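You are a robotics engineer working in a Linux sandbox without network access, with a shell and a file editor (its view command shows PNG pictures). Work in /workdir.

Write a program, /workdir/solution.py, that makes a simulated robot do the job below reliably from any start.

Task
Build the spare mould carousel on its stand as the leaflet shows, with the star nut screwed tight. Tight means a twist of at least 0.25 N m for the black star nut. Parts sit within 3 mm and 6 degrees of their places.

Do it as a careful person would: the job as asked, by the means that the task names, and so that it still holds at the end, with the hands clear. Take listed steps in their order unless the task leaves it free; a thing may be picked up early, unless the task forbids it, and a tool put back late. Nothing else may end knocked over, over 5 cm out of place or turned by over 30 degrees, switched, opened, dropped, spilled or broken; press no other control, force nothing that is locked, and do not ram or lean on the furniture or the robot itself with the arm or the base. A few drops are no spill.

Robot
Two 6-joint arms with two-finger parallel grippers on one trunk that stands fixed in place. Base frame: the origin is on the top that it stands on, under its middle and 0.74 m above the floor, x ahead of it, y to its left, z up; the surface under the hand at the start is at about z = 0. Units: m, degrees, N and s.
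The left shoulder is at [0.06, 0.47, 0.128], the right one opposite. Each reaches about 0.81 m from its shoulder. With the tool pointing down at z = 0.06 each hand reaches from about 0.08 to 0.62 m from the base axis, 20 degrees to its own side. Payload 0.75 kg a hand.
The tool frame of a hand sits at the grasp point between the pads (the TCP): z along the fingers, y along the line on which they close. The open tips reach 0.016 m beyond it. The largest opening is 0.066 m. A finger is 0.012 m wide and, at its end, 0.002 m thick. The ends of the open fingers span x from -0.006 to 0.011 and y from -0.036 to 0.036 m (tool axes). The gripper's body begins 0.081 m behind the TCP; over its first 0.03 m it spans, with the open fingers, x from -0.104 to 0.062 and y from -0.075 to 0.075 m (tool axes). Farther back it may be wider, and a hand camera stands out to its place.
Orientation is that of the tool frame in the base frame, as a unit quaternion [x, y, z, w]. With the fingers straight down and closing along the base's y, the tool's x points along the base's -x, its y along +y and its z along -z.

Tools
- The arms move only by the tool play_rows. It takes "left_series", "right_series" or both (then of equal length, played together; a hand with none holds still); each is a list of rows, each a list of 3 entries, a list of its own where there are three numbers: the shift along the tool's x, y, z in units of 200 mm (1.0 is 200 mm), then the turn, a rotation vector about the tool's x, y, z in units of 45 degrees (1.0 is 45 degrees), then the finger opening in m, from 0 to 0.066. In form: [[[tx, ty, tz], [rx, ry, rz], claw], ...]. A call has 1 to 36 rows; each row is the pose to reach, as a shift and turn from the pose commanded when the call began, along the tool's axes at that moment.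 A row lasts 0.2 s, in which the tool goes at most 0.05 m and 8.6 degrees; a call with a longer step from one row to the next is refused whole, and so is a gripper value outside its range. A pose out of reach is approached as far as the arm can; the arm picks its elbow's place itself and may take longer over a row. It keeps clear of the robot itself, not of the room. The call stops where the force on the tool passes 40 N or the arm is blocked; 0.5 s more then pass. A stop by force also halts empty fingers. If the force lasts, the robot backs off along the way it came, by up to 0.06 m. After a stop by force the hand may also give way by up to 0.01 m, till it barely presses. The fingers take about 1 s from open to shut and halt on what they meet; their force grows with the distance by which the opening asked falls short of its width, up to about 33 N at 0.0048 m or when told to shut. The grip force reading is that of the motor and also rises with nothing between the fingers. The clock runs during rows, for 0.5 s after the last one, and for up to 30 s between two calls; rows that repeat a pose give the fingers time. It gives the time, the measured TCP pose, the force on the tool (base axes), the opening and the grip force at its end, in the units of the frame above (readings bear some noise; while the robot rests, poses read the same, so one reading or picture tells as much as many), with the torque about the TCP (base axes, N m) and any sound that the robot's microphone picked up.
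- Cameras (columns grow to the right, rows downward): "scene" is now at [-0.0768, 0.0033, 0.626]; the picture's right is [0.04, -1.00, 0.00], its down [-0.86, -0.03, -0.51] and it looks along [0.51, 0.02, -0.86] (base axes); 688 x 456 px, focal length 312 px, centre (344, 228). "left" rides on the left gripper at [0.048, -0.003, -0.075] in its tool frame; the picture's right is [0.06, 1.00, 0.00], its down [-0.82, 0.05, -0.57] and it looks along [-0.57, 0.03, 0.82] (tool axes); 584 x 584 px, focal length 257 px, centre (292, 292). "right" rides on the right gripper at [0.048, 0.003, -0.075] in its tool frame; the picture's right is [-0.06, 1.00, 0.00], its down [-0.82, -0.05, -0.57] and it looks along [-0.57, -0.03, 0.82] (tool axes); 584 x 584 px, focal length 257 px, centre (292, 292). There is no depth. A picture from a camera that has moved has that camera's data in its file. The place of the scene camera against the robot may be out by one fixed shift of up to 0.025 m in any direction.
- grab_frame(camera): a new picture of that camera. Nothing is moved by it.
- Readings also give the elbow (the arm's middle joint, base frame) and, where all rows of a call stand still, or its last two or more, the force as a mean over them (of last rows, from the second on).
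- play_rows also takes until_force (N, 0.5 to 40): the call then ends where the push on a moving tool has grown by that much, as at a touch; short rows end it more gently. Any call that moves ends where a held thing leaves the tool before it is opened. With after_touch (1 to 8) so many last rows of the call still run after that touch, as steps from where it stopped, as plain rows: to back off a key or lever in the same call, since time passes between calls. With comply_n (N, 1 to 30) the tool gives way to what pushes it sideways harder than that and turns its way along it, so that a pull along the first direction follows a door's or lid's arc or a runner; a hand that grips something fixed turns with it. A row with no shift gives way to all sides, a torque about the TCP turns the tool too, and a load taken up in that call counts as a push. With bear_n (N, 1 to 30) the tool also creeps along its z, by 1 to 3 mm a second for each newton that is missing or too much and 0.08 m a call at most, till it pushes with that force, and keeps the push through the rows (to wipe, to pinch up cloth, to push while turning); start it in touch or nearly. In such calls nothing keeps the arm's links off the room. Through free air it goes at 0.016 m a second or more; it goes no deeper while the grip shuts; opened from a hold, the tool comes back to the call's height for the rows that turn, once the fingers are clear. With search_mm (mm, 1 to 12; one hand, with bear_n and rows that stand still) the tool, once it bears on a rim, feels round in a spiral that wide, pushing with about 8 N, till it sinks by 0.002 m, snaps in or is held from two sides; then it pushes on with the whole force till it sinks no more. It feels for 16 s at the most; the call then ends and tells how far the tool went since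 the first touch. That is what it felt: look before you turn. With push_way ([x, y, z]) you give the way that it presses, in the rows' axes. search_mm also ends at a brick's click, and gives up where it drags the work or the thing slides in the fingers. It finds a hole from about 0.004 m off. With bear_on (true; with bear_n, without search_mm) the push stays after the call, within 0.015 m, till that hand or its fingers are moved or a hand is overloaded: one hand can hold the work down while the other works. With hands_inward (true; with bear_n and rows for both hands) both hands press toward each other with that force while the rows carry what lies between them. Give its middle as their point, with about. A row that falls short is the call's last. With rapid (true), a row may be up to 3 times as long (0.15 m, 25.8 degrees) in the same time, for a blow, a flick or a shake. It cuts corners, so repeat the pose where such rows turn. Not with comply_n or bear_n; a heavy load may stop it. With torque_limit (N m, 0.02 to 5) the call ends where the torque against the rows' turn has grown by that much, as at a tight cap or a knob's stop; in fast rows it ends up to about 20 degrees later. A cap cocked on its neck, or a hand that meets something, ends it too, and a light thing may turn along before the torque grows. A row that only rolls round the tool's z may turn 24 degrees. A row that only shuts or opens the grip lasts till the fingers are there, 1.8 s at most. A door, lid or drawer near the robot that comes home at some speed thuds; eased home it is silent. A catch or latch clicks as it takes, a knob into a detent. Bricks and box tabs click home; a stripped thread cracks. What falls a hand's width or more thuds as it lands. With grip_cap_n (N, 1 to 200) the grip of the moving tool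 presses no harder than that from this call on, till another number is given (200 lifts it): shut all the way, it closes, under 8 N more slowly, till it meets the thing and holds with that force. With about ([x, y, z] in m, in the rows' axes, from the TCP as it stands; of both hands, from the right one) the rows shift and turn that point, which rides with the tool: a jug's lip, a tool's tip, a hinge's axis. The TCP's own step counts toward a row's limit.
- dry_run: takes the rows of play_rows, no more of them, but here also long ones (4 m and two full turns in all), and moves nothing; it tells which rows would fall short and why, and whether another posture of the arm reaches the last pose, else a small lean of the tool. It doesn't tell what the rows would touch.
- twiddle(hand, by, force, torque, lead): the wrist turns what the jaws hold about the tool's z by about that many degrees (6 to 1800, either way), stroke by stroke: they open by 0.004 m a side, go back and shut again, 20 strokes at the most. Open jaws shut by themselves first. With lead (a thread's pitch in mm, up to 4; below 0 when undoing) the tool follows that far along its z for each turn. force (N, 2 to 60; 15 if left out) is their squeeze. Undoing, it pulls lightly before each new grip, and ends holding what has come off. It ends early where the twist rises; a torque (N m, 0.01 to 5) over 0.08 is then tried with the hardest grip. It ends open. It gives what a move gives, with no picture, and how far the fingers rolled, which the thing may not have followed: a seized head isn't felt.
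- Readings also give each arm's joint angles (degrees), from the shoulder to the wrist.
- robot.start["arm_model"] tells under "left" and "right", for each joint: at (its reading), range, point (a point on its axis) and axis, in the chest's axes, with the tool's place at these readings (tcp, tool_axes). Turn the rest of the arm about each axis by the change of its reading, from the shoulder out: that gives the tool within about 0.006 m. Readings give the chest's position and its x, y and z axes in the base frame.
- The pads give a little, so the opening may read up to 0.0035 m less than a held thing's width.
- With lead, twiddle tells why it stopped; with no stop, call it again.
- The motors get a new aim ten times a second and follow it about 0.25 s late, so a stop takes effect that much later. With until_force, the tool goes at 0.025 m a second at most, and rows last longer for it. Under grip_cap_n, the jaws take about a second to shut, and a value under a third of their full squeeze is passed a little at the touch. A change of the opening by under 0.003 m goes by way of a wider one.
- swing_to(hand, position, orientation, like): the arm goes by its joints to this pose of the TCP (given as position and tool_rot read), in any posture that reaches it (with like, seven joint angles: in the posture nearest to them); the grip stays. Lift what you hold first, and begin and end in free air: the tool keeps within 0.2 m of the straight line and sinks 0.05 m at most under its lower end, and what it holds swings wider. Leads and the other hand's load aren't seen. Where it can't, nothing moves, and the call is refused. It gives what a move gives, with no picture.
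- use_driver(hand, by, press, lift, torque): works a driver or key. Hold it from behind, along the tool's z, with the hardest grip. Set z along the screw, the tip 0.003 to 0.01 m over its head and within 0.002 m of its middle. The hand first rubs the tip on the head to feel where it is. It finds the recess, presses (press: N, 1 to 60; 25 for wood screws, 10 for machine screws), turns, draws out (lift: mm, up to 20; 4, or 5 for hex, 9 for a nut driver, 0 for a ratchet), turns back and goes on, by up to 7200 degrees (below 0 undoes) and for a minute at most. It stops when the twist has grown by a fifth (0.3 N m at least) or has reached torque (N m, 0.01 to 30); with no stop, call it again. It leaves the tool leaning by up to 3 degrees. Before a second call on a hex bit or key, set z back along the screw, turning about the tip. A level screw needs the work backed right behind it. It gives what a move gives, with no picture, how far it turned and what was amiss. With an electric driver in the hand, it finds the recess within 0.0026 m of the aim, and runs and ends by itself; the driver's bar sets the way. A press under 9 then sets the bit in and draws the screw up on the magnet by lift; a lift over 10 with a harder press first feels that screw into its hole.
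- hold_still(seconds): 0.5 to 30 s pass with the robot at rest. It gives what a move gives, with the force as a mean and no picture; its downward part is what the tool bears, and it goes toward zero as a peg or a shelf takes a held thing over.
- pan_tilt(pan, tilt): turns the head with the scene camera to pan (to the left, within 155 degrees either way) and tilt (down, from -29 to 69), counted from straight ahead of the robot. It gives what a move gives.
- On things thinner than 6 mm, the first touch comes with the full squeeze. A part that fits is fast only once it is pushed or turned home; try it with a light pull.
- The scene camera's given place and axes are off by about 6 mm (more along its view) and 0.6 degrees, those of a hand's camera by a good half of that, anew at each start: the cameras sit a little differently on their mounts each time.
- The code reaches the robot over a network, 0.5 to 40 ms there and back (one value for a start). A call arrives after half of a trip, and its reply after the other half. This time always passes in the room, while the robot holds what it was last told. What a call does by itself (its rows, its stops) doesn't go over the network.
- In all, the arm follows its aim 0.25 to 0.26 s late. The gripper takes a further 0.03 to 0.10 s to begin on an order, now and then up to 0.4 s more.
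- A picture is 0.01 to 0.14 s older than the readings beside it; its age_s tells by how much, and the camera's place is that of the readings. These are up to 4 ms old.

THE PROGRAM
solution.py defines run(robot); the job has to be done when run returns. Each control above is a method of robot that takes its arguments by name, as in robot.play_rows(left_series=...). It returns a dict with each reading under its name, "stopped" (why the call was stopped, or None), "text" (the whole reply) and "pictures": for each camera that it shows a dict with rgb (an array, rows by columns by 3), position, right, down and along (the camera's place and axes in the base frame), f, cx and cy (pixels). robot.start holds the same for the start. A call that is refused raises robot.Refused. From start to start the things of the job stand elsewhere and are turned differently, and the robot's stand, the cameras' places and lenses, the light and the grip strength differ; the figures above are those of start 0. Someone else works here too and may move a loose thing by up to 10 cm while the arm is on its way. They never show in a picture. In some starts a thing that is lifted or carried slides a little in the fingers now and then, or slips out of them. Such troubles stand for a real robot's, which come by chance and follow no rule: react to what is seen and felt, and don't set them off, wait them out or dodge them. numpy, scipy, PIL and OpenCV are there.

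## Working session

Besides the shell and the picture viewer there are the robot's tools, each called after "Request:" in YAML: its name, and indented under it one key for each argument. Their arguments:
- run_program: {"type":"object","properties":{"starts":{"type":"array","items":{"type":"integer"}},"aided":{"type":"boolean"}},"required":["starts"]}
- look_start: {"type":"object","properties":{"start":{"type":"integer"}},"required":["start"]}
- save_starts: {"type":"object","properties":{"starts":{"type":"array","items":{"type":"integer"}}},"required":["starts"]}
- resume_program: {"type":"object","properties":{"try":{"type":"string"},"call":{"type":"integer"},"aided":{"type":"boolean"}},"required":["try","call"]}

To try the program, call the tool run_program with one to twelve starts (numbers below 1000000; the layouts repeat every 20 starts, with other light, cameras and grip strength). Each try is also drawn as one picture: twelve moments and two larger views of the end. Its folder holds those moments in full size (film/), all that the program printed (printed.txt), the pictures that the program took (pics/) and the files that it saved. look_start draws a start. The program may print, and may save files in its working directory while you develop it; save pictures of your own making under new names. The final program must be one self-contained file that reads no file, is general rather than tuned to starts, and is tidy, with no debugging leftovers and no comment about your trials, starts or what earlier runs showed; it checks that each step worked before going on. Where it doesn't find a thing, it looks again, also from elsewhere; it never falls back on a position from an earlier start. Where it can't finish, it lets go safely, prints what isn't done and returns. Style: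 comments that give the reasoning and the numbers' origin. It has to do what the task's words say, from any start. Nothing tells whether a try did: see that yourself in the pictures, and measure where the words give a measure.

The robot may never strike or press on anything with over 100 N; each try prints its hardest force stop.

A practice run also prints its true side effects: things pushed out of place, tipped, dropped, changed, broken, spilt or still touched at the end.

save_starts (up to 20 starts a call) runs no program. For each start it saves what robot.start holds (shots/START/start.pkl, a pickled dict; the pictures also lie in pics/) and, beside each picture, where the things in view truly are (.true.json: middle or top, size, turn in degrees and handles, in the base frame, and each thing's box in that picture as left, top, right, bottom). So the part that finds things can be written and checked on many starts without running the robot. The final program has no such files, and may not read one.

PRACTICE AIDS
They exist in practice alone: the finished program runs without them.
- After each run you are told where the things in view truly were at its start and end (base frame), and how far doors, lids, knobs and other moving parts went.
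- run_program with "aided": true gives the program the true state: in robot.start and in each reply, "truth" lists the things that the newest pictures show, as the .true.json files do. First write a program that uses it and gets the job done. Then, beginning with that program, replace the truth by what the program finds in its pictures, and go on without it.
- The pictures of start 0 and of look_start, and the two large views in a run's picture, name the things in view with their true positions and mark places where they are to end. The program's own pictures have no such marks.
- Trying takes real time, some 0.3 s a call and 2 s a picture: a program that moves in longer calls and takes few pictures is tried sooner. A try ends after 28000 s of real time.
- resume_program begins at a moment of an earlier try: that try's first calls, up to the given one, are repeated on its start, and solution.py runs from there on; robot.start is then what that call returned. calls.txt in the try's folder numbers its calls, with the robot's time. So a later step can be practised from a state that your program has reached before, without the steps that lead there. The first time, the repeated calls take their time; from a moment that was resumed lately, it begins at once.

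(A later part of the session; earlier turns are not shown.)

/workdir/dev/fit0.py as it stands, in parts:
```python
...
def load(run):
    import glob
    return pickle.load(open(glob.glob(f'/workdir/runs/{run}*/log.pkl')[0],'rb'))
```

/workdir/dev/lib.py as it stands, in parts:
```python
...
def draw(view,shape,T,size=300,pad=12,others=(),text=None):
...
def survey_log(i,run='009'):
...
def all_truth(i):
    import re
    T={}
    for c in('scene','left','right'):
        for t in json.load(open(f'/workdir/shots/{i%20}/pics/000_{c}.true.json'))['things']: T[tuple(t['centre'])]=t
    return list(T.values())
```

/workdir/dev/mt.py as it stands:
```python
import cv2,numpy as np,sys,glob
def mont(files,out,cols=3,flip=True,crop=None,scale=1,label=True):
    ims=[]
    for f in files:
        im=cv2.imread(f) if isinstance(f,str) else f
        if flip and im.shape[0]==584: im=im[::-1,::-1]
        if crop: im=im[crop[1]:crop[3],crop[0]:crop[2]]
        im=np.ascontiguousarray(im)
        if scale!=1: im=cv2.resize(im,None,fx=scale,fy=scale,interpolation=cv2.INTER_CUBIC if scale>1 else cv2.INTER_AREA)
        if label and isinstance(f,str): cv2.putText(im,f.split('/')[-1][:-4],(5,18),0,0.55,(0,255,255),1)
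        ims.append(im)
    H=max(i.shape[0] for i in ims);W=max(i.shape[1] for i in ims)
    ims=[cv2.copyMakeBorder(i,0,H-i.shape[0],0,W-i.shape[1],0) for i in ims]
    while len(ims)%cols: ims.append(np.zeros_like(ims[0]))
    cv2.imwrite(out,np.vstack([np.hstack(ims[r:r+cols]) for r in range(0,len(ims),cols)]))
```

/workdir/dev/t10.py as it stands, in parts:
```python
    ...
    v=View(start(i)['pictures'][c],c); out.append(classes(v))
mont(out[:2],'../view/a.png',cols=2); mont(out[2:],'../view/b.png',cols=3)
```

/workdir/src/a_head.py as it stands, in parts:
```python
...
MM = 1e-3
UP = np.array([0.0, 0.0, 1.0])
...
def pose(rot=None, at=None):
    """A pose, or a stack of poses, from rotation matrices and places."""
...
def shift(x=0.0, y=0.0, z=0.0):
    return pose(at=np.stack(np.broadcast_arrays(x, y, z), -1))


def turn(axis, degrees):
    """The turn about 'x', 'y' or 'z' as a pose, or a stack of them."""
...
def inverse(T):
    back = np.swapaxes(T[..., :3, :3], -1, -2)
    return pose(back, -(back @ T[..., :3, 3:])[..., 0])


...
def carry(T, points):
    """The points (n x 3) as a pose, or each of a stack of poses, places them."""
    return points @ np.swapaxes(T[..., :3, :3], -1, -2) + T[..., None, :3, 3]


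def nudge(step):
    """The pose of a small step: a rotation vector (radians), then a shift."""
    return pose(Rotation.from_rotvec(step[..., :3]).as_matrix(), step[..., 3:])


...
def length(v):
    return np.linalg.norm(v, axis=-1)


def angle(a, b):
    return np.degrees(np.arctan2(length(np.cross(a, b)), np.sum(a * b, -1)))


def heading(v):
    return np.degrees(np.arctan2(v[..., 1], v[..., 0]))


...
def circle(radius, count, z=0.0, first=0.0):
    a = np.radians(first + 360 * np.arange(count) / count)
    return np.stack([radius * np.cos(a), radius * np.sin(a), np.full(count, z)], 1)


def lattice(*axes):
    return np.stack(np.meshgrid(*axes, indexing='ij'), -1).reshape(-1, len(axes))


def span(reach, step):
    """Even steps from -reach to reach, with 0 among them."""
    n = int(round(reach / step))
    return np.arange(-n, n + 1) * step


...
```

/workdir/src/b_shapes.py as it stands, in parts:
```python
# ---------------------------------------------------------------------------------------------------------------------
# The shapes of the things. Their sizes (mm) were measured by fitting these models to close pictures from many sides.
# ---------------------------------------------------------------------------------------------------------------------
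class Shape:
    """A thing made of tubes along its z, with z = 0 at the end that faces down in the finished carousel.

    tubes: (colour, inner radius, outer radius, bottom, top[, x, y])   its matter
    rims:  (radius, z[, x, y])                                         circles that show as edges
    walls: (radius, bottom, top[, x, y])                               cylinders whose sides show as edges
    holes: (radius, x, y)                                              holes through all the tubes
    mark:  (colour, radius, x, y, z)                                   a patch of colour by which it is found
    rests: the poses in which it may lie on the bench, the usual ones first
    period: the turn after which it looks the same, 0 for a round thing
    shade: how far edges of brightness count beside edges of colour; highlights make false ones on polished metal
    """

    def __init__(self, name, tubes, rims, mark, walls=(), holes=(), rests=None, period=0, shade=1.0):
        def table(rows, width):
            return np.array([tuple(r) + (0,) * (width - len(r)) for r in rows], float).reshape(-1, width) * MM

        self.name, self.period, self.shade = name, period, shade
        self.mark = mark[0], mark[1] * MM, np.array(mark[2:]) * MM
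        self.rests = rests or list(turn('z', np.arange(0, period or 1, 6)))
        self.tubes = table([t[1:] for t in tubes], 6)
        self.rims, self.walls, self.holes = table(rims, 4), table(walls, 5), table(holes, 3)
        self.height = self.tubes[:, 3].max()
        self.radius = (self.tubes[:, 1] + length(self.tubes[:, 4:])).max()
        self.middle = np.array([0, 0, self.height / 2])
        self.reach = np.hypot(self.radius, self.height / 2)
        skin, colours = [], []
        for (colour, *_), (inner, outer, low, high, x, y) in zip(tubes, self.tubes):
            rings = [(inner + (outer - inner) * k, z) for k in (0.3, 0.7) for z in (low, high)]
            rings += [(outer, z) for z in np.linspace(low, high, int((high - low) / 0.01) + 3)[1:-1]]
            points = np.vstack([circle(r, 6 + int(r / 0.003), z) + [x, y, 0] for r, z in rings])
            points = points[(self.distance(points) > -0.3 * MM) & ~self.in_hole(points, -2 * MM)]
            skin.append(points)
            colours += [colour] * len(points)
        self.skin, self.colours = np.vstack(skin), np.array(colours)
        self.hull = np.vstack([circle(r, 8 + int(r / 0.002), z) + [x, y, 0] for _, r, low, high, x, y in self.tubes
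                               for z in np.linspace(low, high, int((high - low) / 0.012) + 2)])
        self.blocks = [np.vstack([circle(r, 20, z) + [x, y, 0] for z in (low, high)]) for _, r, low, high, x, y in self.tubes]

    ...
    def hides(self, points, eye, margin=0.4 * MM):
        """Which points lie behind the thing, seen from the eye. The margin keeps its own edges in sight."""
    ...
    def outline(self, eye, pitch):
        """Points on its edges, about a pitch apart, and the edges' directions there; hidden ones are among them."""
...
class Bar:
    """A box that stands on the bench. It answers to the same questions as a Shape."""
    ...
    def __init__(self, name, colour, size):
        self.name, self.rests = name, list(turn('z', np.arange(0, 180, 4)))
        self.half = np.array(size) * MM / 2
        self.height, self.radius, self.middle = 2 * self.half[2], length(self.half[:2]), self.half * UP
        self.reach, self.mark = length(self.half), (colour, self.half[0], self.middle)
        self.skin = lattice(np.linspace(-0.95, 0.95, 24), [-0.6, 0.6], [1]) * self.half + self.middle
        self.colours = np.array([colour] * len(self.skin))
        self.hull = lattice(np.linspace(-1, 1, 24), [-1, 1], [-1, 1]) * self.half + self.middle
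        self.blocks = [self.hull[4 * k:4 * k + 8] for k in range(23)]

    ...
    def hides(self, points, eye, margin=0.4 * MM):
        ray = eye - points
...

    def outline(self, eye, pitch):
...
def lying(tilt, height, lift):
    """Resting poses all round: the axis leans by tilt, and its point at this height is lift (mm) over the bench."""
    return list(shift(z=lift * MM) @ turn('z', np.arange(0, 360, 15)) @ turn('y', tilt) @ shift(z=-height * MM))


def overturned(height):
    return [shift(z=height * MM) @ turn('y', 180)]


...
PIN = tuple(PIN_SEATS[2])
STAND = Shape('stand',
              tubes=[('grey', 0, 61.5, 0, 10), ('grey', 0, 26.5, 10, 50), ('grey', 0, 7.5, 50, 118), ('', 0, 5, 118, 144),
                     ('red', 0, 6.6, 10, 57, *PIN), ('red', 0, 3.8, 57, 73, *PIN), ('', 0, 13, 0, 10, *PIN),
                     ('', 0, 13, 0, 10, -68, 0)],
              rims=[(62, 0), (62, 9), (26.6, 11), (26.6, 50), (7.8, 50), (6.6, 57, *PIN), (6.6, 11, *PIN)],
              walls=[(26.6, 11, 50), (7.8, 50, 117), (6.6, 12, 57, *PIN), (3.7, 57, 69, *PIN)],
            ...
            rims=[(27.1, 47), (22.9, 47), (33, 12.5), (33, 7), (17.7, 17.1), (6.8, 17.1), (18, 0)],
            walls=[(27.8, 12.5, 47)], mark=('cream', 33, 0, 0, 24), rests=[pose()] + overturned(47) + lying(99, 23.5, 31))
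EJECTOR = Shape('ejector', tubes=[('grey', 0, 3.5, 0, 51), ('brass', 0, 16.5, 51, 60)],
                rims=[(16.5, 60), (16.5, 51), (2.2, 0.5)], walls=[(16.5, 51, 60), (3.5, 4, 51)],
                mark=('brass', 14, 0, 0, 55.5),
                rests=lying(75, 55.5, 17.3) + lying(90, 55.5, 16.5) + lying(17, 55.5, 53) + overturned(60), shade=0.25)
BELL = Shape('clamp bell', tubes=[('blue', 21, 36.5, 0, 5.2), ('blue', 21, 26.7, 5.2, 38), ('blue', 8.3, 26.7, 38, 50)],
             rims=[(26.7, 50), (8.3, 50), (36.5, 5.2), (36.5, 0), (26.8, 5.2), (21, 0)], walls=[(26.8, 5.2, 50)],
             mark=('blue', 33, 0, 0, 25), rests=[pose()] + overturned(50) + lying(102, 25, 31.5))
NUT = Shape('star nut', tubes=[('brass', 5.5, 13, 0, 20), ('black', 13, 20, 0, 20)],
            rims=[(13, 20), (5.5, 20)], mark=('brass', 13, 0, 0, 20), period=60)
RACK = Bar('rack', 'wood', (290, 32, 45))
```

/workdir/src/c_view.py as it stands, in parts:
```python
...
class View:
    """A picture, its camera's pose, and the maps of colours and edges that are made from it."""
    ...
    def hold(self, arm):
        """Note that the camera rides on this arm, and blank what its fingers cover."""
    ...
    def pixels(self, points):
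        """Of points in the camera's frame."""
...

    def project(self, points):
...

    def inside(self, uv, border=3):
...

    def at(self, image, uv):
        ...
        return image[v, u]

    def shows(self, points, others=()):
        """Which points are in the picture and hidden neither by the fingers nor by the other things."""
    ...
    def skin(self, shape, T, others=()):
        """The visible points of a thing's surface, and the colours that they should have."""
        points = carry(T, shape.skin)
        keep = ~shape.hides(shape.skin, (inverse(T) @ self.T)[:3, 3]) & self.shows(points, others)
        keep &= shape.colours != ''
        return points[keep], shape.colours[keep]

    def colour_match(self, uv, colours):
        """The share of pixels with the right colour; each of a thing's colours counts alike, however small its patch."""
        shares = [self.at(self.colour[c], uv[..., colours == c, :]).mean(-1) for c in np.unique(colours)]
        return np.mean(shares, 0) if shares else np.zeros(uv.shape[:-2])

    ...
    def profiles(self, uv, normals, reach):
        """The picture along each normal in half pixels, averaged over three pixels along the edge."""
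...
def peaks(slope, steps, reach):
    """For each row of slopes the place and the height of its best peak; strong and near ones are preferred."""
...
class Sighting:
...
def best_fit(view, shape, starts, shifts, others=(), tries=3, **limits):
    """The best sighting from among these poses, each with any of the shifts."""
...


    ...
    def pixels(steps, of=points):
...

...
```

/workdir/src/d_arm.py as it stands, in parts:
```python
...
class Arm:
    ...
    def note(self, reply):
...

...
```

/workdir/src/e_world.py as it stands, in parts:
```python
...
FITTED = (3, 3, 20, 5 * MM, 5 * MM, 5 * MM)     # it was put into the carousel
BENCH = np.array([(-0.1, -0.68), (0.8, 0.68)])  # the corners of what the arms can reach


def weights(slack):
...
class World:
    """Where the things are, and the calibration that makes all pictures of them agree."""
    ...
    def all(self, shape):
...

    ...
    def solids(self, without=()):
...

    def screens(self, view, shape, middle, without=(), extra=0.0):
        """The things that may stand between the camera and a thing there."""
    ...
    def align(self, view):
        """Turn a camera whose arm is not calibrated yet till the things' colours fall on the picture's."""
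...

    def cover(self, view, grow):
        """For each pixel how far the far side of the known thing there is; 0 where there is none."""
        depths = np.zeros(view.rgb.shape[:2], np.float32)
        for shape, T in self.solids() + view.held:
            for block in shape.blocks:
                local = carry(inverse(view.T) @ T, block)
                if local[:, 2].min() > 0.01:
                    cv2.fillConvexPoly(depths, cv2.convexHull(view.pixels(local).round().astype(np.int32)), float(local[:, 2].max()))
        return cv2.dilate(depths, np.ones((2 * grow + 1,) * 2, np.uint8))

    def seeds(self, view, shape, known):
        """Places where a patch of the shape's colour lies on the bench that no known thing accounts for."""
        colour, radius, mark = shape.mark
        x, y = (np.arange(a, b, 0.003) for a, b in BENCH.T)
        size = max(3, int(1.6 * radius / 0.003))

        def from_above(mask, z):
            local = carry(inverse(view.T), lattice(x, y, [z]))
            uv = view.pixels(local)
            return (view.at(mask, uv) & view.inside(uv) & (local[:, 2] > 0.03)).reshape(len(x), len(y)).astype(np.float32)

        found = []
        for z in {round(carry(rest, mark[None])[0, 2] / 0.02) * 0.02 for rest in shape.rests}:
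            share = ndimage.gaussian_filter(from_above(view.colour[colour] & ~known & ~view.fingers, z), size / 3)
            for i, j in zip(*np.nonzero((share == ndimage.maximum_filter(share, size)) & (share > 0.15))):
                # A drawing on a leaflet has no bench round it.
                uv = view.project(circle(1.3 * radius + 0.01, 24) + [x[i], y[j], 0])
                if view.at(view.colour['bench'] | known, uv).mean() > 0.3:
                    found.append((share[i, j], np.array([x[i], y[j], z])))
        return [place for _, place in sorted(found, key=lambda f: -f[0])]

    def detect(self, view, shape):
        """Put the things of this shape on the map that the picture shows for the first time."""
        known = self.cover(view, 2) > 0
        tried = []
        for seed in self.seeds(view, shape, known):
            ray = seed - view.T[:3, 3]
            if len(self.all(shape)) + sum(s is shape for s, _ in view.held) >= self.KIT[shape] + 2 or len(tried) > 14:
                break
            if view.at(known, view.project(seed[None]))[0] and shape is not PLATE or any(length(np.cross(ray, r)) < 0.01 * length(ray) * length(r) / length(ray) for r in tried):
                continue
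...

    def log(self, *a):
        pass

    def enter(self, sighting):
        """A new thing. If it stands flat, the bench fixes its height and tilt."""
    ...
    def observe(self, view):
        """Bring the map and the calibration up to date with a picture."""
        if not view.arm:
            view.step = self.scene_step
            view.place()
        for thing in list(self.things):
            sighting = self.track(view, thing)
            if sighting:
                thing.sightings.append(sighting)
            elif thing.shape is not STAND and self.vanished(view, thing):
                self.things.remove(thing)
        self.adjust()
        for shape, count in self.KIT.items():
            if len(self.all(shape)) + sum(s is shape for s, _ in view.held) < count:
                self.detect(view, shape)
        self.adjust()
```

View /workdir/view/a.png

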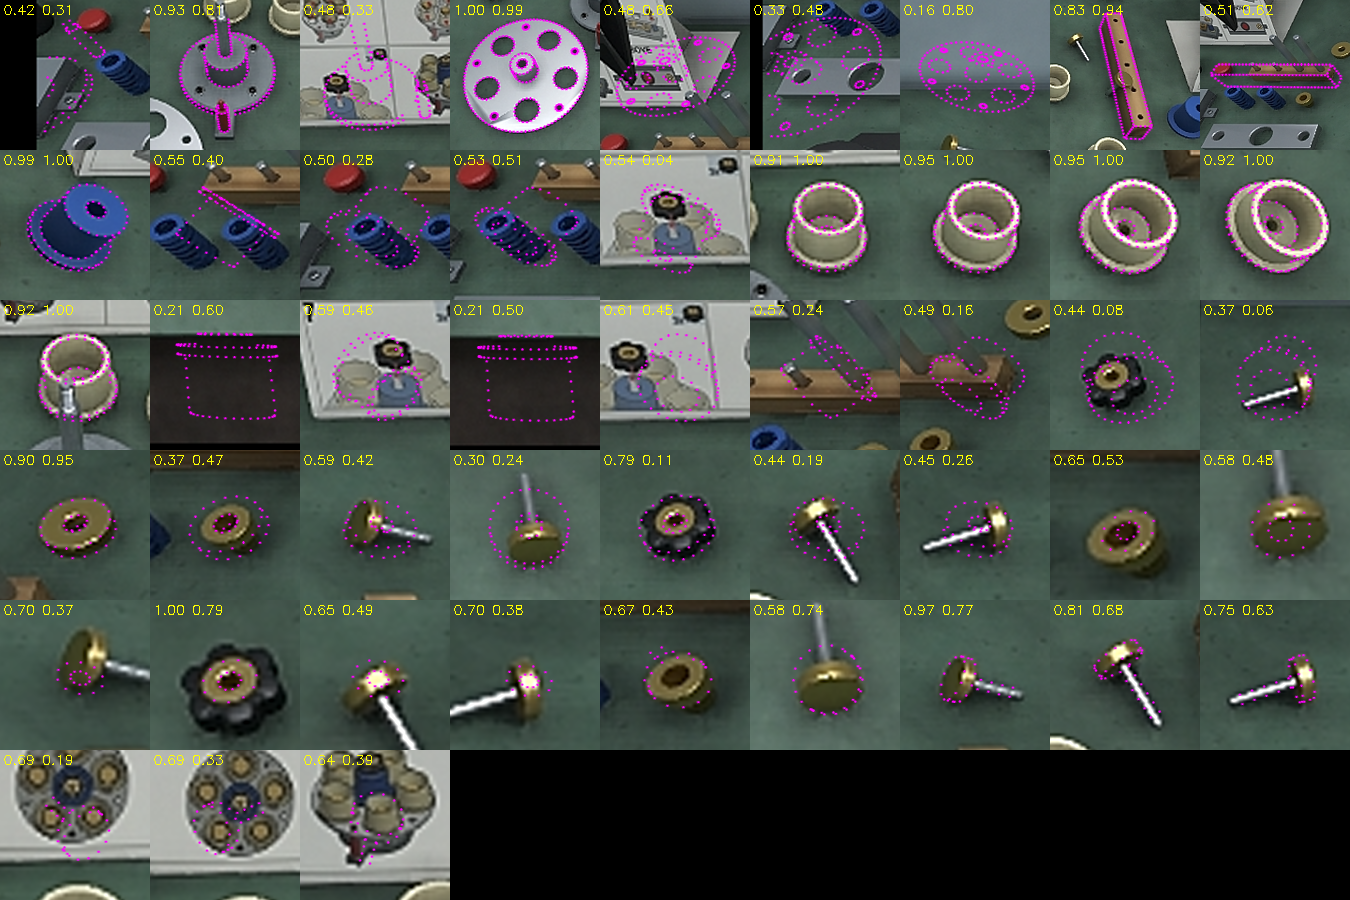

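```bash
cd /workdir; python3 - <<'E'
s=open('src/b_shapes.py').read()
s=s.replace("rests: the poses in which it may lie on the bench, the usual ones first","rests: the ways in which it may lie on the bench, each as a stack of poses all round")
s=s.replace("self.rests = rests or list(turn('z', np.arange(0, period or 1, 6)))","self.rests = [turn('z', np.arange(0, period or 1, 6))] * upright + list(rests)")
s=s.replace("rests=None, period=0, shade=1.0):","rests=(), upright=True, period=0, shade=1.0):")
s=s.replace("name, list(turn('z', np.arange(0, 180, 4)))","name, [turn('z', np.arange(0, 180, 4))]")
s=s.replace("return list(shift(z=lift * MM) @ turn('z', np.arange(0, 360, 15)) @ turn('y', tilt) @ shift(z=-height * MM))","return shift(z=lift * MM) @ turn('z', np.arange(0, 360, 15)) @ turn('y', tilt) @ shift(z=-height * MM)")
s=s.replace("return [shift(z=height * MM) @ turn('y', 180)]","return shift(z=[height * MM]) @ turn('y', 180)")
s=s.replace("rests=[pose()] + overturned(47) + lying(99, 23.5, 31))","rests=[overturned(47), lying(99, 23.5, 31)])")
s=s.replace("rests=lying(75, 55.5, 17.3) + lying(90, 55.5, 16.5) + lying(17, 55.5, 53) + overturned(60), shade","rests=[lying(75, 55.5, 17.3), lying(90, 55.5, 16.5), lying(17, 55.5, 53), overturned(60)], upright=False, shade")
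s=s.replace("rests=[pose()] + overturned(50) + lying(102, 25, 31.5))","rests=[overturned(50), lying(102, 25, 31.5)])")
s=s.replace("shift(z=[height * MM])","shift(z=np.array([height * MM]))")
open('src/b_shapes.py','w').write(s)

s=open('src/e_world.py').read()
a=s.index("    def cover(self"); b=s.index("    def log(self")
s=s[:a]+'''    def cover(self, view, grow):
        return view.cover(self.solids() + view.held, grow)

    def lacking(self, view, shape):
        return len(self.all(shape)) + sum(s is shape for s, _ in view.held) < self.KIT[shape]

    def seeds(self, view, shape, known):
        """Rays to patches of the shape's colour that lie on the bench and that no known thing accounts for."""
        colour, radius, mark = shape.mark
        eye = view.T[:3, 3]
        z = carry(shape.rests[0][0], mark[None])[0, 2]
        x, y = (np.arange(a, b, 0.004) for a, b in PARTS_AREA.T)
        local = carry(inverse(view.T), lattice(x, y, [z]))
        uv = view.pixels(local)
        patch = view.at(view.colour[colour] & ~known & ~view.fingers, uv) & view.inside(uv) & (local[:, 2] > 0.03)
        size = max(3, int(1.6 * radius / 0.004))
        share = ndimage.gaussian_filter(patch.reshape(len(x), len(y)).astype(np.float32), size / 3, mode='constant')
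        found, ground = [], view.colour['bench'] | known | view.fingers
        for i, j in zip(*np.nonzero((share == ndimage.maximum_filter(share, size)) & (share > 0.15))):
            # A drawing on a leaflet has no bench round it.
            if view.at(ground, view.project(circle(1.3 * radius + 0.01, 24) + [x[i], y[j], 0])).mean() > 0.4:
                found.append((share[i, j], np.array([x[i], y[j], z]) - eye))
        return [ray for _, ray in sorted(found, key=lambda f: -f[0])[:12]]

    def identify(self, view, shape, ray, known):
        """The best sighting of the shape in any of its ways to lie, with its patch of colour on this ray."""
        eye, reach = view.T[:3, 3], 0.008 + 0.15 * shape.reach
        pitch = max(1.5 * length(ray) / view.f, reach / 6)
        shifts, coarse = (lattice(span(reach, p), span(reach, p), [0]) for p in (pitch, reach / 2))
        others = self.screens(view, shape, eye + ray, extra=shape.reach)
        fits = []
        for rests in shape.rests:
            marks = carry(rests, shape.mark[2][None])[:, 0]
            starts = pose(at=(eye + ray * (marks[:, 2:] - eye[2]) / ray[2] - marks) * [1, 1, 0]) @ rests
            uv = view.project(carry(starts, shape.skin[::2])[:, None] + coarse[:, None])
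            rough = view.colour_match(uv, shape.colours[::2]).max(1)
            if rough.max() > 0.4:
                fits.append(best_fit(view, shape, starts[np.argsort(-rough)[:10]], shifts, others, 2, slack=(5, 5, 10, 0.02, 0.02, 0.01)))
        return max((s for s in fits if s and s.shown > 0.45), key=lambda s: s.merit, default=None)

    def detect(self, view, shape):
        """Put the things of this shape on the map that the picture shows for the first time."""
        known = self.cover(view, 2) > 0
        for ray in self.seeds(view, shape, known):
            if not self.lacking(view, shape):
                break
            if view.at(known, view.project(view.T[None, :3, 3] + ray))[0]:
                continue
            sighting = self.identify(view, shape, ray, known)
            if not sighting:
                continue
            # A true part is all there is in its place: just outside its outline the bench shows.
            inner, outer = (view.cover([(shape, sighting.T)], grow) > 0 for grow in (2, 5))
            band = outer & ~inner & ~known & ~view.fingers
            sighting.clean = view.colour['bench'][band].mean() if band.any() else 1
            self.log(view, shape, ray, sighting)
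            if sighting.edges > 0.6 and sighting.colours > 0.55 and sighting.clean > 0.6:
                self.enter(sighting)
                known |= inner

'''+s[b:]
s=s.replace('''        for shape, count in self.KIT.items():
            if len(self.all(shape)) + sum(s is shape for s, _ in view.held) < count:
''','''        for shape in self.KIT:
            if self.lacking(view, shape):
''')
s=s.replace("what the arms can reach\n","what the arms can reach\nPARTS_AREA = np.array([(-0.06, -0.56), (0.72, 0.56)])  # the part of it between the arms' feet and the side leaflets\n")
open('src/e_world.py','w').write(s)

s=open('src/c_view.py').read()
s=s.replace('''    def colour_match(self''','''    def cover(self, solids, grow):
        """For each pixel how far away the far side of the thing there is; 0 where there is none."""
        depths = np.zeros(self.rgb.shape[:2], np.float32)
        for shape, T in solids:
            for block in carry(inverse(self.T) @ T, shape.blocks.reshape(-1, 3)).reshape(shape.blocks.shape):
                if block[:, 2].min() > 0.01:
                    corners = cv2.convexHull(self.pixels(block).round().astype(np.int32))
                    cv2.fillConvexPoly(depths, corners, float(block[:, 2].max()))
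        return cv2.dilate(depths, np.ones((2 * grow + 1,) * 2, np.uint8))

    def colour_match(self''')
s=s.replace("for c in np.unique(colours)]","for c in set(colours) - {''}]").replace("set(colours) - {''}","sorted(set(colours) - {''})")
s=s.replace("        keep &= shape.colours != ''\n","")
open('src/c_view.py','w').write(s)
s=open('src/b_shapes.py').read()
s=s.replace("self.blocks = [np.vstack([circle(r, 20, z) + [x, y, 0] for z in (low, high)]) for _, r, low, high, x, y in self.tubes]","self.blocks = np.array([np.vstack([circle(r, 20, z) + [x, y, 0] for z in (low, high)])\n                                for _, r, low, high, x, y in self.tubes])")
s=s.replace("self.blocks = [self.hull[4 * k:4 * k + 8] for k in range(23)]","self.blocks = np.array([self.hull[4 * k:4 * k + 8] for k in range(23)])")
open('src/b_shapes.py','w').write(s)
E
cd dev; cat > t12.py <<'E'
from lib import *
import sys,time
np.set_printoptions(precision=2)
def report(w,i):
    T=all_truth(i); out=[]
    for t in w.things:
        c=[k for k in T if k['name'].endswith(t.shape.name)]
        if c:
            d=min((t.middle-k['centre'] for k in c),key=length); out.append('%s%s n%d'%(t.shape.name.split()[-1][:4],np.round(d*1e3).astype(int),len(t.sightings)))
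        else: out.append('%s %s n%d'%(t.shape.name,np.round(t.middle*1e3),len(t.sightings)))
    print('; '.join(out))
def run_survey(i,verbose=False,crops=None):
    arms,views=survey_log(i); w=World(arms); V=[]
    def log(view,shape,seed,s):
        ok=s.edges>.6 and s.colours>.55 and s.clean>.6
        if crops is not None and (s.edges+s.colours+s.clean<2.4 if ok else s.edges+s.colours+s.clean>1.7): crops.append(draw(view,shape,s.T,150,text='%d %.2f %.2f %.2f'%(ok,s.edges,s.colours,s.clean)))
    w.log=log
    for v in views:
        t=time.time()
        if v.arm and sum(u.arm is v.arm for u in V)<2: w.align(v)
        st=np.degrees(v.step[:3]); w.observe(v); V.append(v)
        if verbose: print(v.arm.name if v.arm else 'scene','%.1fs'%(time.time()-t),'align',st,'left',np.degrees(v.step[:3]),v.step[3:]*1e3,[(t.shape.name.split()[-1][:2],round(s.edges,2),round(s.miss,1)) for t in w.things for s in t.sightings if s.view is v].__repr__().replace('np.float64','').replace("'",'').replace('(','').replace(')','').replace(',',''))
    return w,V
if __name__=='__main__':
    crops=[]
    for i in map(int,sys.argv[1:]):
        w,V=run_survey(i,len(sys.argv)==2,crops); print(i,len(w.things)); report(w,i)
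        for a in w.arms: print(a.errors[:12],np.degrees(a.errors[12:15]),a.errors[15:]*1e3)
    if crops: mont(crops,'../view/a.png',cols=9,flip=False)
E
python3 t12.py 11
```

```text
scene 5.2s align [0. 0. 0.] left [ 0.04  0.37 -0.24] [-2.67  3.43 10.56] [st 0.94 1.5 pl 1.0 1.8 ra 0.84 4.6 be 0.99 0.8 mo 0.91 0.7 mo 0.96 0.7 mo 0.96 0.9 mo 0.93 1.0 mo 0.94 0.8 ri 0.9 0.5 nu 1.0 0.2 ej 0.95 0.3 ej 0.97 0.1 ej 0.81 0.2 ej 0.88 0.1]
left 1.5s align [-1.8  2.4 -2.1] left [ 0.   -0.   -0.01] [0.02 0.02 0.  ] [st 0.84 1.5 pl 1.0 1.0 mo 0.83 0.6 nu 0.53 0.5 ej 0.56 0.8 ej 0.9 0.9 ej 0.51 2.1 ej 0.87 0.9]
left 1.7s align [-0.9 -0.3 -0.6] left [-0.02 -0.02 -0.06] [-0.07  0.26 -0.12] [mo 0.93 0.7 ri 0.81 0.5 nu 1.0 0.3]
left 1.5s align [0. 0. 0.] left [ 0.02  0.05 -0.03] [-0.1  -0.06 -0.13] [st 0.65 10.9 pl 0.96 1.1 ri 0.86 0.3 nu 1.0 0.8]
left 1.1s align [0. 0. 0.] left [ 0.11 -0.03  0.11] [-0.08 -0.4   0.37] [st 0.95 1.4 pl 1.0 0.9 ra 0.94 1.6 be 0.93 1.4 mo 0.83 2.8 mo 0.82 2.6 mo 0.83 2.0 mo 0.91 0.4 nu 0.97 0.7 ej 0.8 0.8]
right 1.8s align [1.5 0.9 0.3] left [0.   0.01 0.  ] [-0.05 -0.01 -0.01] [st 0.91 1.1 pl 0.82 1.4 ra 0.69 2.0 mo 0.89 1.2 mo 0.91 1.3 mo 0.88 1.6 ri 0.85 0.7 ej 0.56 0.4 ej 0.75 0.9]
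right 1.0s align [-0.9 -0.3  0.6] left [-0.08  0.01  0.06] [-0.01  0.45  0.05] [ra 0.84 10.3 mo 0.96 0.7 ej 0.67 0.7 ej 0.74 0.9 ej 0.82 2.1]
right 1.5s align [0. 0. 0.] left [-0.03  0.02 -0.1 ] [-0.17  0.4  -0.07] [ra 0.82 5.8 be 0.95 1.7 mo 0.88 0.7 mo 0.9 0.8 mo 0.83 0.7 ej 0.69 0.8 ej 0.86 0.0]
right 1.2s align [0. 0. 0.] left [0.1  0.04 0.02] [ 0.4  -0.43  0.28] [pl 0.89 1.4 mo 0.91 0.4 mo 0.9 0.8 mo 0.93 1.8 mo 0.92 0.9 ej 0.53 2.7]
11 16
stand [319.  48.  72.] n5; plat[ 0 -1 -1] n6; rack [ 351. -308.   22.] n5; bell[-4 -2  0] n3; moul[-1 -3  0] n6; moul[-2 -3  0] n5; moul[-2 -2  0] n4; moul[-4 -2  0] n3; moul[ 0 -3 -1] n4; ring[2 0 0] n4; nut[ 1 -1  0] n5; ejec[-1  0 -2] n4; ejec[-4 -5  0] n4; ejec[-2 -6  1] n4; ejec[-3 -5  0] n4; ejec[  5 -11  -8] n1
[-0.62  0.1  -0.01  2.1   0.27  1.71  0.   -0.06  0.01  0.02 -0.03 -0.  ] [ 0.16 -0.33 -0.17] [-0.32  0.17  0.02]
[-1.67 -0.39  0.7   2.72  0.92 -2.18  0.   -0.03  0.03  0.01  0.07  0.  ] [-0.    0.31  0.11] [ 0.31  0.04 -0.  ]
```

```bash
cd /workdir/dev; cat > t13.py <<'E'
from t12 import *
w,V=run_survey(0); arms=w.arms
log=pickle.load(open('../runs/004_start0/log.pkl','rb'))
for k,(tag,r) in enumerate(log):
    if tag=='swing':
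        for a in arms: a.note(r)
        continue
    h=list(r['pictures'])[0]
    if k<26: continue
    v=View(r['pictures'][h],V[0].bench); v.hold(arms[h=='right']); w.observe(v); V.append(v)
report(w,0)
for a in w.arms: print(a.errors[:12],np.degrees(a.errors[12:15]),a.errors[15:]*1e3)
print(np.std([v.step for v in V if v.arm],0)*np.r_[[57.3]*3,[1e3]*3])
pickle.dump(([(v.rgb,v.T,v.f,v.fingers,v.bench) for v in V],[(t.shape.name,t.T,[(V.index(s.view),s.T,s.miss) for s in t.sightings]) for t in w.things]),open('w0.pkl','wb'))
crops=[]
for sh,n in((STAND,3),(NUT,3),(EJECTOR,4),(RACK,2)):
    S=sorted((s for t in w.all(sh) for s in t.sightings),key=lambda s:length(s.middle-s.view.T[:3,3])/s.shown**2)[:n]
    crops+=[draw(s.view,sh,s.T,350) for s in S]
mont(crops,'../view/a.png',cols=4,flip=False)
E
python3 t13.py
```

```text
stand [324.  51.  72.] n16; plat[ 3  1 -1] n9; rack [ 341. -304.   22.] n11; bell[4 1 0] n14; moul[4 1 0] n12; moul[4 1 0] n17; moul[4 1 0] n16; moul[4 0 0] n13; moul[3 1 0] n15; ring[3 2 0] n9; nut[3 2 0] n14; ejec[3 0 0] n7; ejec[ 4  0 -1] n10; ejec[ 5  0 -1] n9; ejec[5 0 1] n10; ejec[5 1 1] n3
[-0.21  0.27  0.08 -0.23 -0.95  3.54  0.   -0.04  0.04  0.22  0.14  0.  ] [0.23 0.09 0.04] [-0.07  0.36 -0.61]
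[-0.23 -0.24  0.4   0.78 -1.48 -0.26  0.    0.   -0.05 -0.1  -0.06  0.  ] [-0.    0.27  0.18] [ 0.03  0.24 -0.06]
[0.07 0.06 0.04 0.31 0.25 0.36]
```

View /workdir/view/a.png

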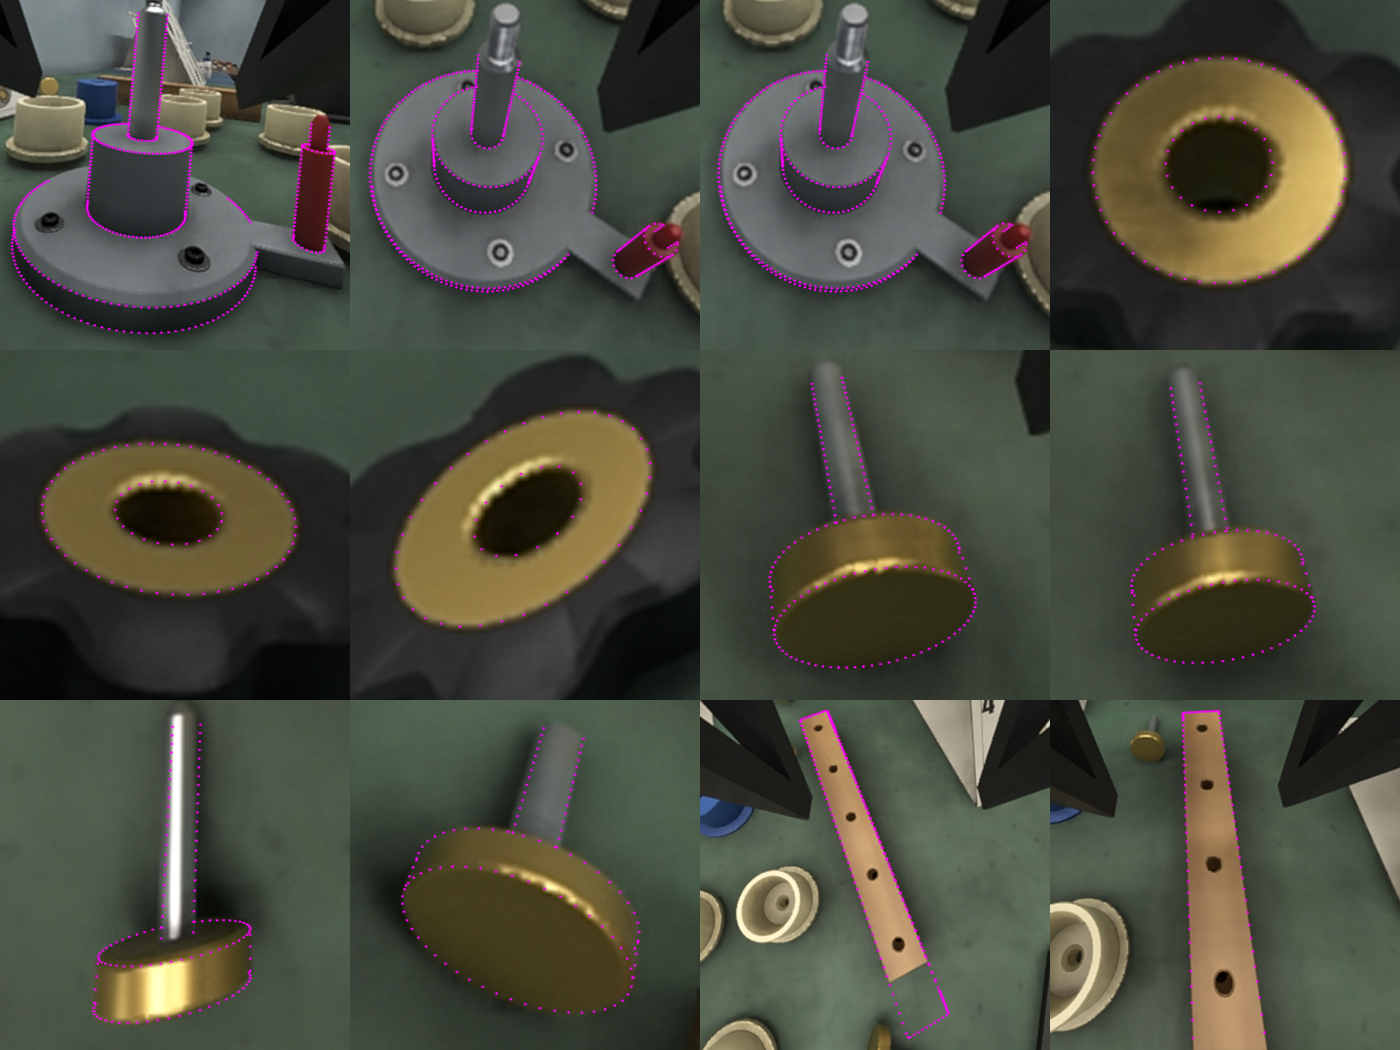

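```bash
cd /workdir/dev; cat > t14.py <<'E'
from lib import *
Vs,Th=pickle.load(open('w0.pkl','rb'))
def rect(k,P,gamma=.7):
    rgb,T,f,_,_=Vs[k]; c=carry(inverse(T),P.reshape(-1,3)).reshape(P.shape); uv=(c[...,:2]/c[...,2:]*f+np.array(rgb.shape[1::-1])/2-.5).astype(np.float32)
    im=cv2.remap(rgb[:,:,::-1],uv[...,0],uv[...,1],cv2.INTER_CUBIC); return (255*(im/255.)**gamma).astype(np.uint8)
def side(k,T,r,z0,z1,res,step=5):
    eye=(inverse(T)@Vs[k][1])[:3,3]; u=np.cross(UP,eye); u/=length(u); us=np.arange(-r,r,res); zs=np.arange(z1,z0,-res)
    P=(us[None,:,None]*u+zs[:,None,None]*UP)*1e-3; im=rect(k,carry(T,P.reshape(-1,3)).reshape(P.shape))
    for z in np.arange(np.ceil(z0/step)*step,z1,step):
        y=int((z1-z)/res); cv2.putText(im,'%d'%z,(0,y+4),0,.35,(0,255,255))
        for x in np.arange(-(r//5)*5,r,5): im[y,int((x+r)/res)]=(255,0,255)
    cv2.putText(im,'%d el%.0f'%(k,90-angle(eye-UP*(z0+z1)/2e3,UP)),(30,12),0,.4,(255,255,255)); return im
def top(k,T,r,z,res):
    g=np.arange(-r,r,res); P=lattice(g,g,[z]).reshape(len(g),len(g),3)*1e-3; im=rect(k,carry(T,P.reshape(-1,3)).reshape(P.shape),.5)
    for R in (15,20,25):
        for p in circle(R,36): cv2.circle(im,(int((p[1]+r)/res),int((p[0]+r)/res)),1,(255,0,255))
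    return im
if __name__=='__main__':
  out=[]
  for n,T,S in Th:
    if n=='stand':
        c=(T@shift(z=.12))[:3,3]; ks=sorted((k for k,_,_ in S),key=lambda k:length(Vs[k][1][:3,3]-c)*(1+3*abs((Vs[k][1][:3,3]-c)[2])/length(Vs[k][1][:3,3]-c)))[:3]
        out+=[side(k,T,20,95,152,.14) for k in ks]
    if n=='star nut':
        ks=sorted((k for k,_,_ in S),key=lambda k:length(Vs[k][1][:3,3]-T[:3,3]))
        out+=[top(ks[0],T,28,13,.19),top(ks[3],T,28,13,.19)]+[side(k,T,28,-15,35,.19) for k in ks[:5]]
  mont(out,'../view/a.png',cols=5,flip=False)
E
python3 t14.py
```

```text
(no output)
```

View /workdir/view/a.png

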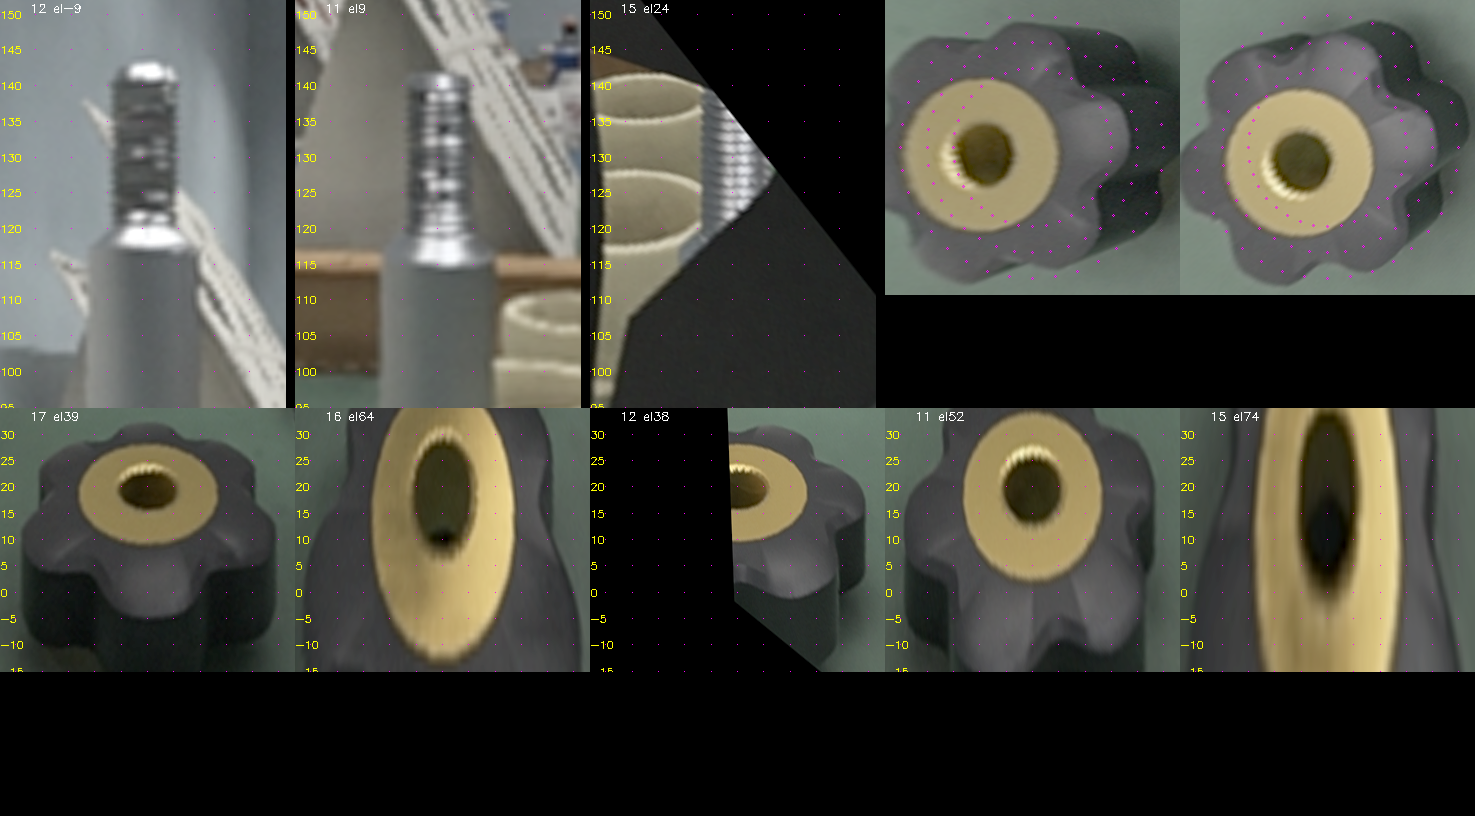

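```bash
cd /workdir/dev; cat > t15.py <<'E'
from t14 import *
out=[]
for n,T,S in Th:
    if n=='star nut':
        ks=sorted((k for k,_,_ in S),key=lambda k:length(Vs[k][1][:3,3]-T[:3,3]))
        out+=[top(k,T,30,16,.2) for k in ks[:8]]
mont(out,'../view/a.png',cols=4,flip=False)
E
python3 t15.py
```

```text
(no output)
```

View /workdir/view/a.png

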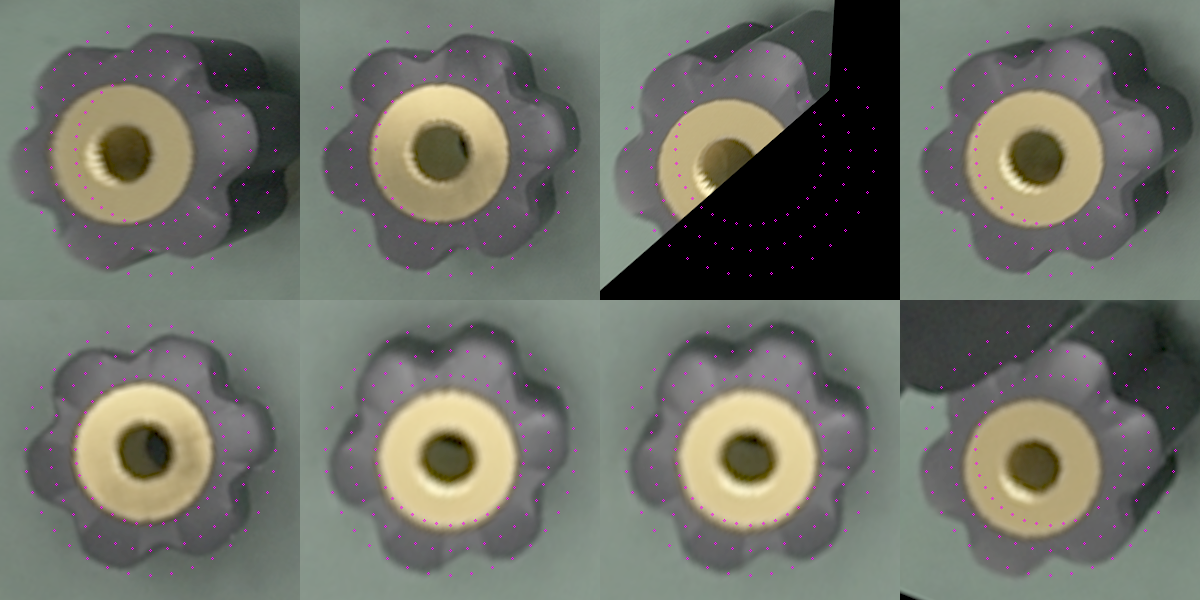

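```bash
cd /workdir/dev; cat > refine.py <<'E'
from lib import *
from scipy.optimize import least_squares
np.set_printoptions(precision=2)
def load_views(name):
    Vs,Th=pickle.load(open(name,'rb')); out={}
    def get(k):
        if k not in out:
            rgb,T,f,fi,b=Vs[k]; v=View(dict(rgb=rgb,f=f,cx=rgb.shape[1]/2,cy=rgb.shape[0]/2,right=T[:3,0],down=T[:3,1],along=T[:3,2],position=T[:3,3]),b); v.fingers=fi; out[k]=v
        return out[k]
    return get,Th
def refine(make,p,items,free,others,rounds=(5,4,3,2,2),sig=2.0):
    """items: [(T,[views])]; free: mask of pose dofs; every view may shift a little"""
    p=np.array(p,float); p0=p.copy(); Ts=[T for T,_ in items]; n=len(p); free=np.array(free,float)
    obs=[(i,v) for i,(_,V) in enumerate(items) for v in V]; x=np.zeros(n+6*len(Ts)+2*len(obs))
    def poses(x): return [pose(at=T[:3,3])@nudge(x[n+6*i:][:6]*free*[.0175,.0175,.0175,1e-3,1e-3,1e-3])@pose(T[:3,:3]) for i,T in enumerate(Ts)]
    for reach in rounds:
        sh=make(p0+x[:n]); P=poses(x); E=[]
        for i,v in obs:
            T=P[i]; eye=(inverse(T)@v.T)[:3,3]; pitch=3*length(eye-sh.middle)/v.f; pts,ways=sh.outline(eye,pitch)
            keep=~sh.hides(pts,eye)&v.shows(carry(T,pts),others(T)); _,uv,nr=v.outline(sh,T,others(T))
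            if len(uv)<8: E.append(None); continue
            pr,st=v.profiles(uv,nr,reach); off,s=peaks(length((pr[:,2:]-pr[:,:-2])*[sh.shade,1,1]),st[1:-1],reach)
            E.append((eye,pitch,keep,uv+off[:,None]*nr,nr,np.clip((s-2)/10,0,1)**.5))
        base=p0+x[:n]; eps=1e-5; S=[make(base+eps*e) for e in np.eye(n)]
        L=[None if e is None else (sh.outline(e[0],e[1])[0][e[2]],np.array([(s.outline(e[0],e[1])[0][e[2]]-sh.outline(e[0],e[1])[0][e[2]])/eps for s in S])) for e in E]
        def f(x,raw=False):
            P=poses(x); r=[]; sft=x[n+6*len(Ts):].reshape(-1,2)
            for (i,v),e,l,d in zip(obs,E,L,sft):
                if e is not None: r.append(((v.project(carry(P[i],l[0]+np.tensordot(p0+x[:n]-base,l[1],1)))+d-e[3])*e[4]).sum(1)*e[5])
            r=np.concatenate(r)
            if raw: return r
            c=.25*reach; return np.r_[np.sign(r)*c*np.sqrt(np.log1p((r/c)**2)),x[:n]/sig,x[n:n+6*len(Ts)]*.01,sft.ravel()*3]
        x=least_squares(f,x,max_nfev=5).x
    print('params',p0+x[:n],'median px %.2f'%np.median(abs(f(x,True))),len(obs),'views')
    return make(p0+x[:n]),poses(x)
E
cat > t16.py <<'E'
from refine import *
get,Th=load_views('w0.pkl'); SH={s.name:s for s in World.KIT}
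def items(name,n): return [(T,sorted((get(k) for k,_,_ in S),key=lambda v:length(v.T[:3,3]-T[:3,3]))[:n]) for nm,T,S in Th if nm==name]
def others(T): return [(SH[nm],U) for nm,U,_ in Th if 0.01<length((U-T)[:3,3])<.2 and nm!='rack']
FL=[0,0,1,1,1,0]; crops=[]
def show(sh,P,it,n): crops.extend(draw(v,sh,P[0],280) for v in it[0][1][:n])
def stand(p):
    R,h,rb,hb,rp,hp,rt,ht,pr,ph,pd,tr,h2=p; pin=(-pd,0)
    return Shape('stand',tubes=[('grey',0,R-.5,0,h+1),('grey',0,rb,h+1,hb),('grey',0,rp,hb,hp),('',0,rt,hp,ht),('red',0,pr,10,ph,*pin),('red',0,tr,ph,72,*pin),('',0,13,0,10,*pin),('',0,13,0,10,-68,0)],
      rims=[(R,0),(R,h),(rb,h2),(rb,hb),(rp,hb),(rp,hp),(rt-.5,ht),(pr,ph,*pin),(pr,h2,*pin)],walls=[(rb,12,hb),(rp,hb,hp),(rt,122,ht-1),(pr,12,ph,*pin),(tr,ph,68,*pin)],mark=('red',9,*PIN,40),period=360)
it=items('stand',10); sh,P=refine(stand,[62,9,26.6,50,7.7,116.5,4.4,142,6.6,57,85.4,3.7,11],it,FL,others); show(sh,P,it,3); print(P[0][:3,3],heading(P[0][:3,0]))
def nut(p):
    ri,h,rh,R,r,hl=p; L=circle(R,6)[:,:2]
    return Shape('star nut',tubes=[('brass',rh,ri,0,h),('black',ri,19.3,0,hl+.6)]+[('black',0,r,0,hl,*c) for c in L],rims=[(ri,h),(rh,h-1)]+[(r,z,*c) for c in L for z in (hl,0)],mark=('brass',13,0,0,20),period=60)
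it=items('star nut',8); T=it[0][0]; v=it[0][1][1]; it[0]=(best_fit(v,nut([13.3,20,5,15.5,8.5,17.5]),T@turn('z',np.arange(0,60,5)),np.zeros((1,3))).T,it[0][1]); print(heading(it[0][0][:3,0]))
it[0]=(pose(turn('z',heading(it[0][0][:3,0]))[:3,:3],T[:3,3]),it[0][1])
sh,P=refine(nut,[13.3,20,5,15.5,8.5,17.5],it,FL,others); show(sh,P,it,3)
def ej(p):
    r,lo,hi,rs,rt,r2=p
    return Shape('ejector',tubes=[('grey',0,rs,0,lo),('brass',0,r,lo,hi)],rims=[(r2,hi),(r,lo),(rt,.5)],walls=[(r,lo,hi-1),(rs,4,lo)],mark=('brass',14,0,0,55),shade=.1)
it=items('ejector',3); sh,P=refine(ej,[16.5,51,60,3.5,2.2,16.2],it,[1]*6,others); print([(round(angle(T[:3,2],UP),1),round(carry(T,np.array([[0,0,.0555]]))[0,2]*1e3,1),round(T[2,3]*1e3,1)) for T in P])
crops.extend(draw(v,sh,T,280) for T,(_,V) in zip(P,it) for v in V[:1])
it=items('rack',8); it[0]=(it[0][0]@shift(.012*np.sign(it[0][0][0,0])),it[0][1]); sh,P=refine(lambda p:Bar('rack','wood',p),[265,32,45],it,FL,others,(12,9,6,4,3,2),20); show(sh,P,it,2); print(P[0][:3,3],heading(P[0][:3,0]))
it=items('thrust ring',6); sh,P=refine(lambda p:Shape('r',tubes=[('brass',p[1],p[0],0,p[2])],rims=[(p[0],p[2]),(p[1],p[2]),(p[3],0),(p[1],0)],mark=('brass',25,0,0,8),shade=.5),[25,8.3,10,25],it,FL,others); show(sh,P,it,1)
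it=items('clamp bell',8); sh,P=refine(lambda p:Shape('r',tubes=[('blue',0,p[0],0,p[1]),('blue',p[4],p[2],p[1],p[3])],rims=[(p[2],p[3]),(p[4],p[3]),(p[0],p[1]),(p[0],0),(p[5],p[1])],walls=[(p[5],p[1],p[3])],mark=('brass',25,0,0,8)),[36.5,5.2,26.7,50,8.3,26.8],it,FL,others); show(sh,P,it,1)
mont(crops,'../view/a.png',cols=5,flip=False)
E
time python3 t16.py
```

```text
params [ 61.87   9.01  27.16  50.26   7.94 116.88   4.55 141.94   6.72  56.71  85.26   3.8   11.55] median px 0.22 10 views
[ 0.32  0.05 -0.  ] 0.3641119904391469
62.017266202325246
params [13.08 19.92  5.7  15.3   8.76 18.31] median px 0.19 8 views
params [16.2  50.92 60.1   3.87  2.2  16.25] median px 0.21 15 views
[(np.float64(76.6), np.float64(16.8), np.float64(4.0)), (np.float64(72.6), np.float64(17.0), np.float64(0.4)), (np.float64(75.9), np.float64(16.6), np.float64(3.1)), (np.float64(76.7), np.float64(17.9), np.float64(5.1)), (np.float64(76.6), np.float64(17.5), np.float64(4.7))]
params [272.57  34.01  44.14] median px 0.17 8 views
[ 0.35 -0.3  -0.  ] -179.90871292713186
params [25.1   8.41  9.   24.92] median px 0.26 6 views
params [36.67  5.34 27.06 49.53  8.4  26.96] median px 0.23 8 views
real	0m28.561s
user	0m36.247s
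sys	0m0.929s
```

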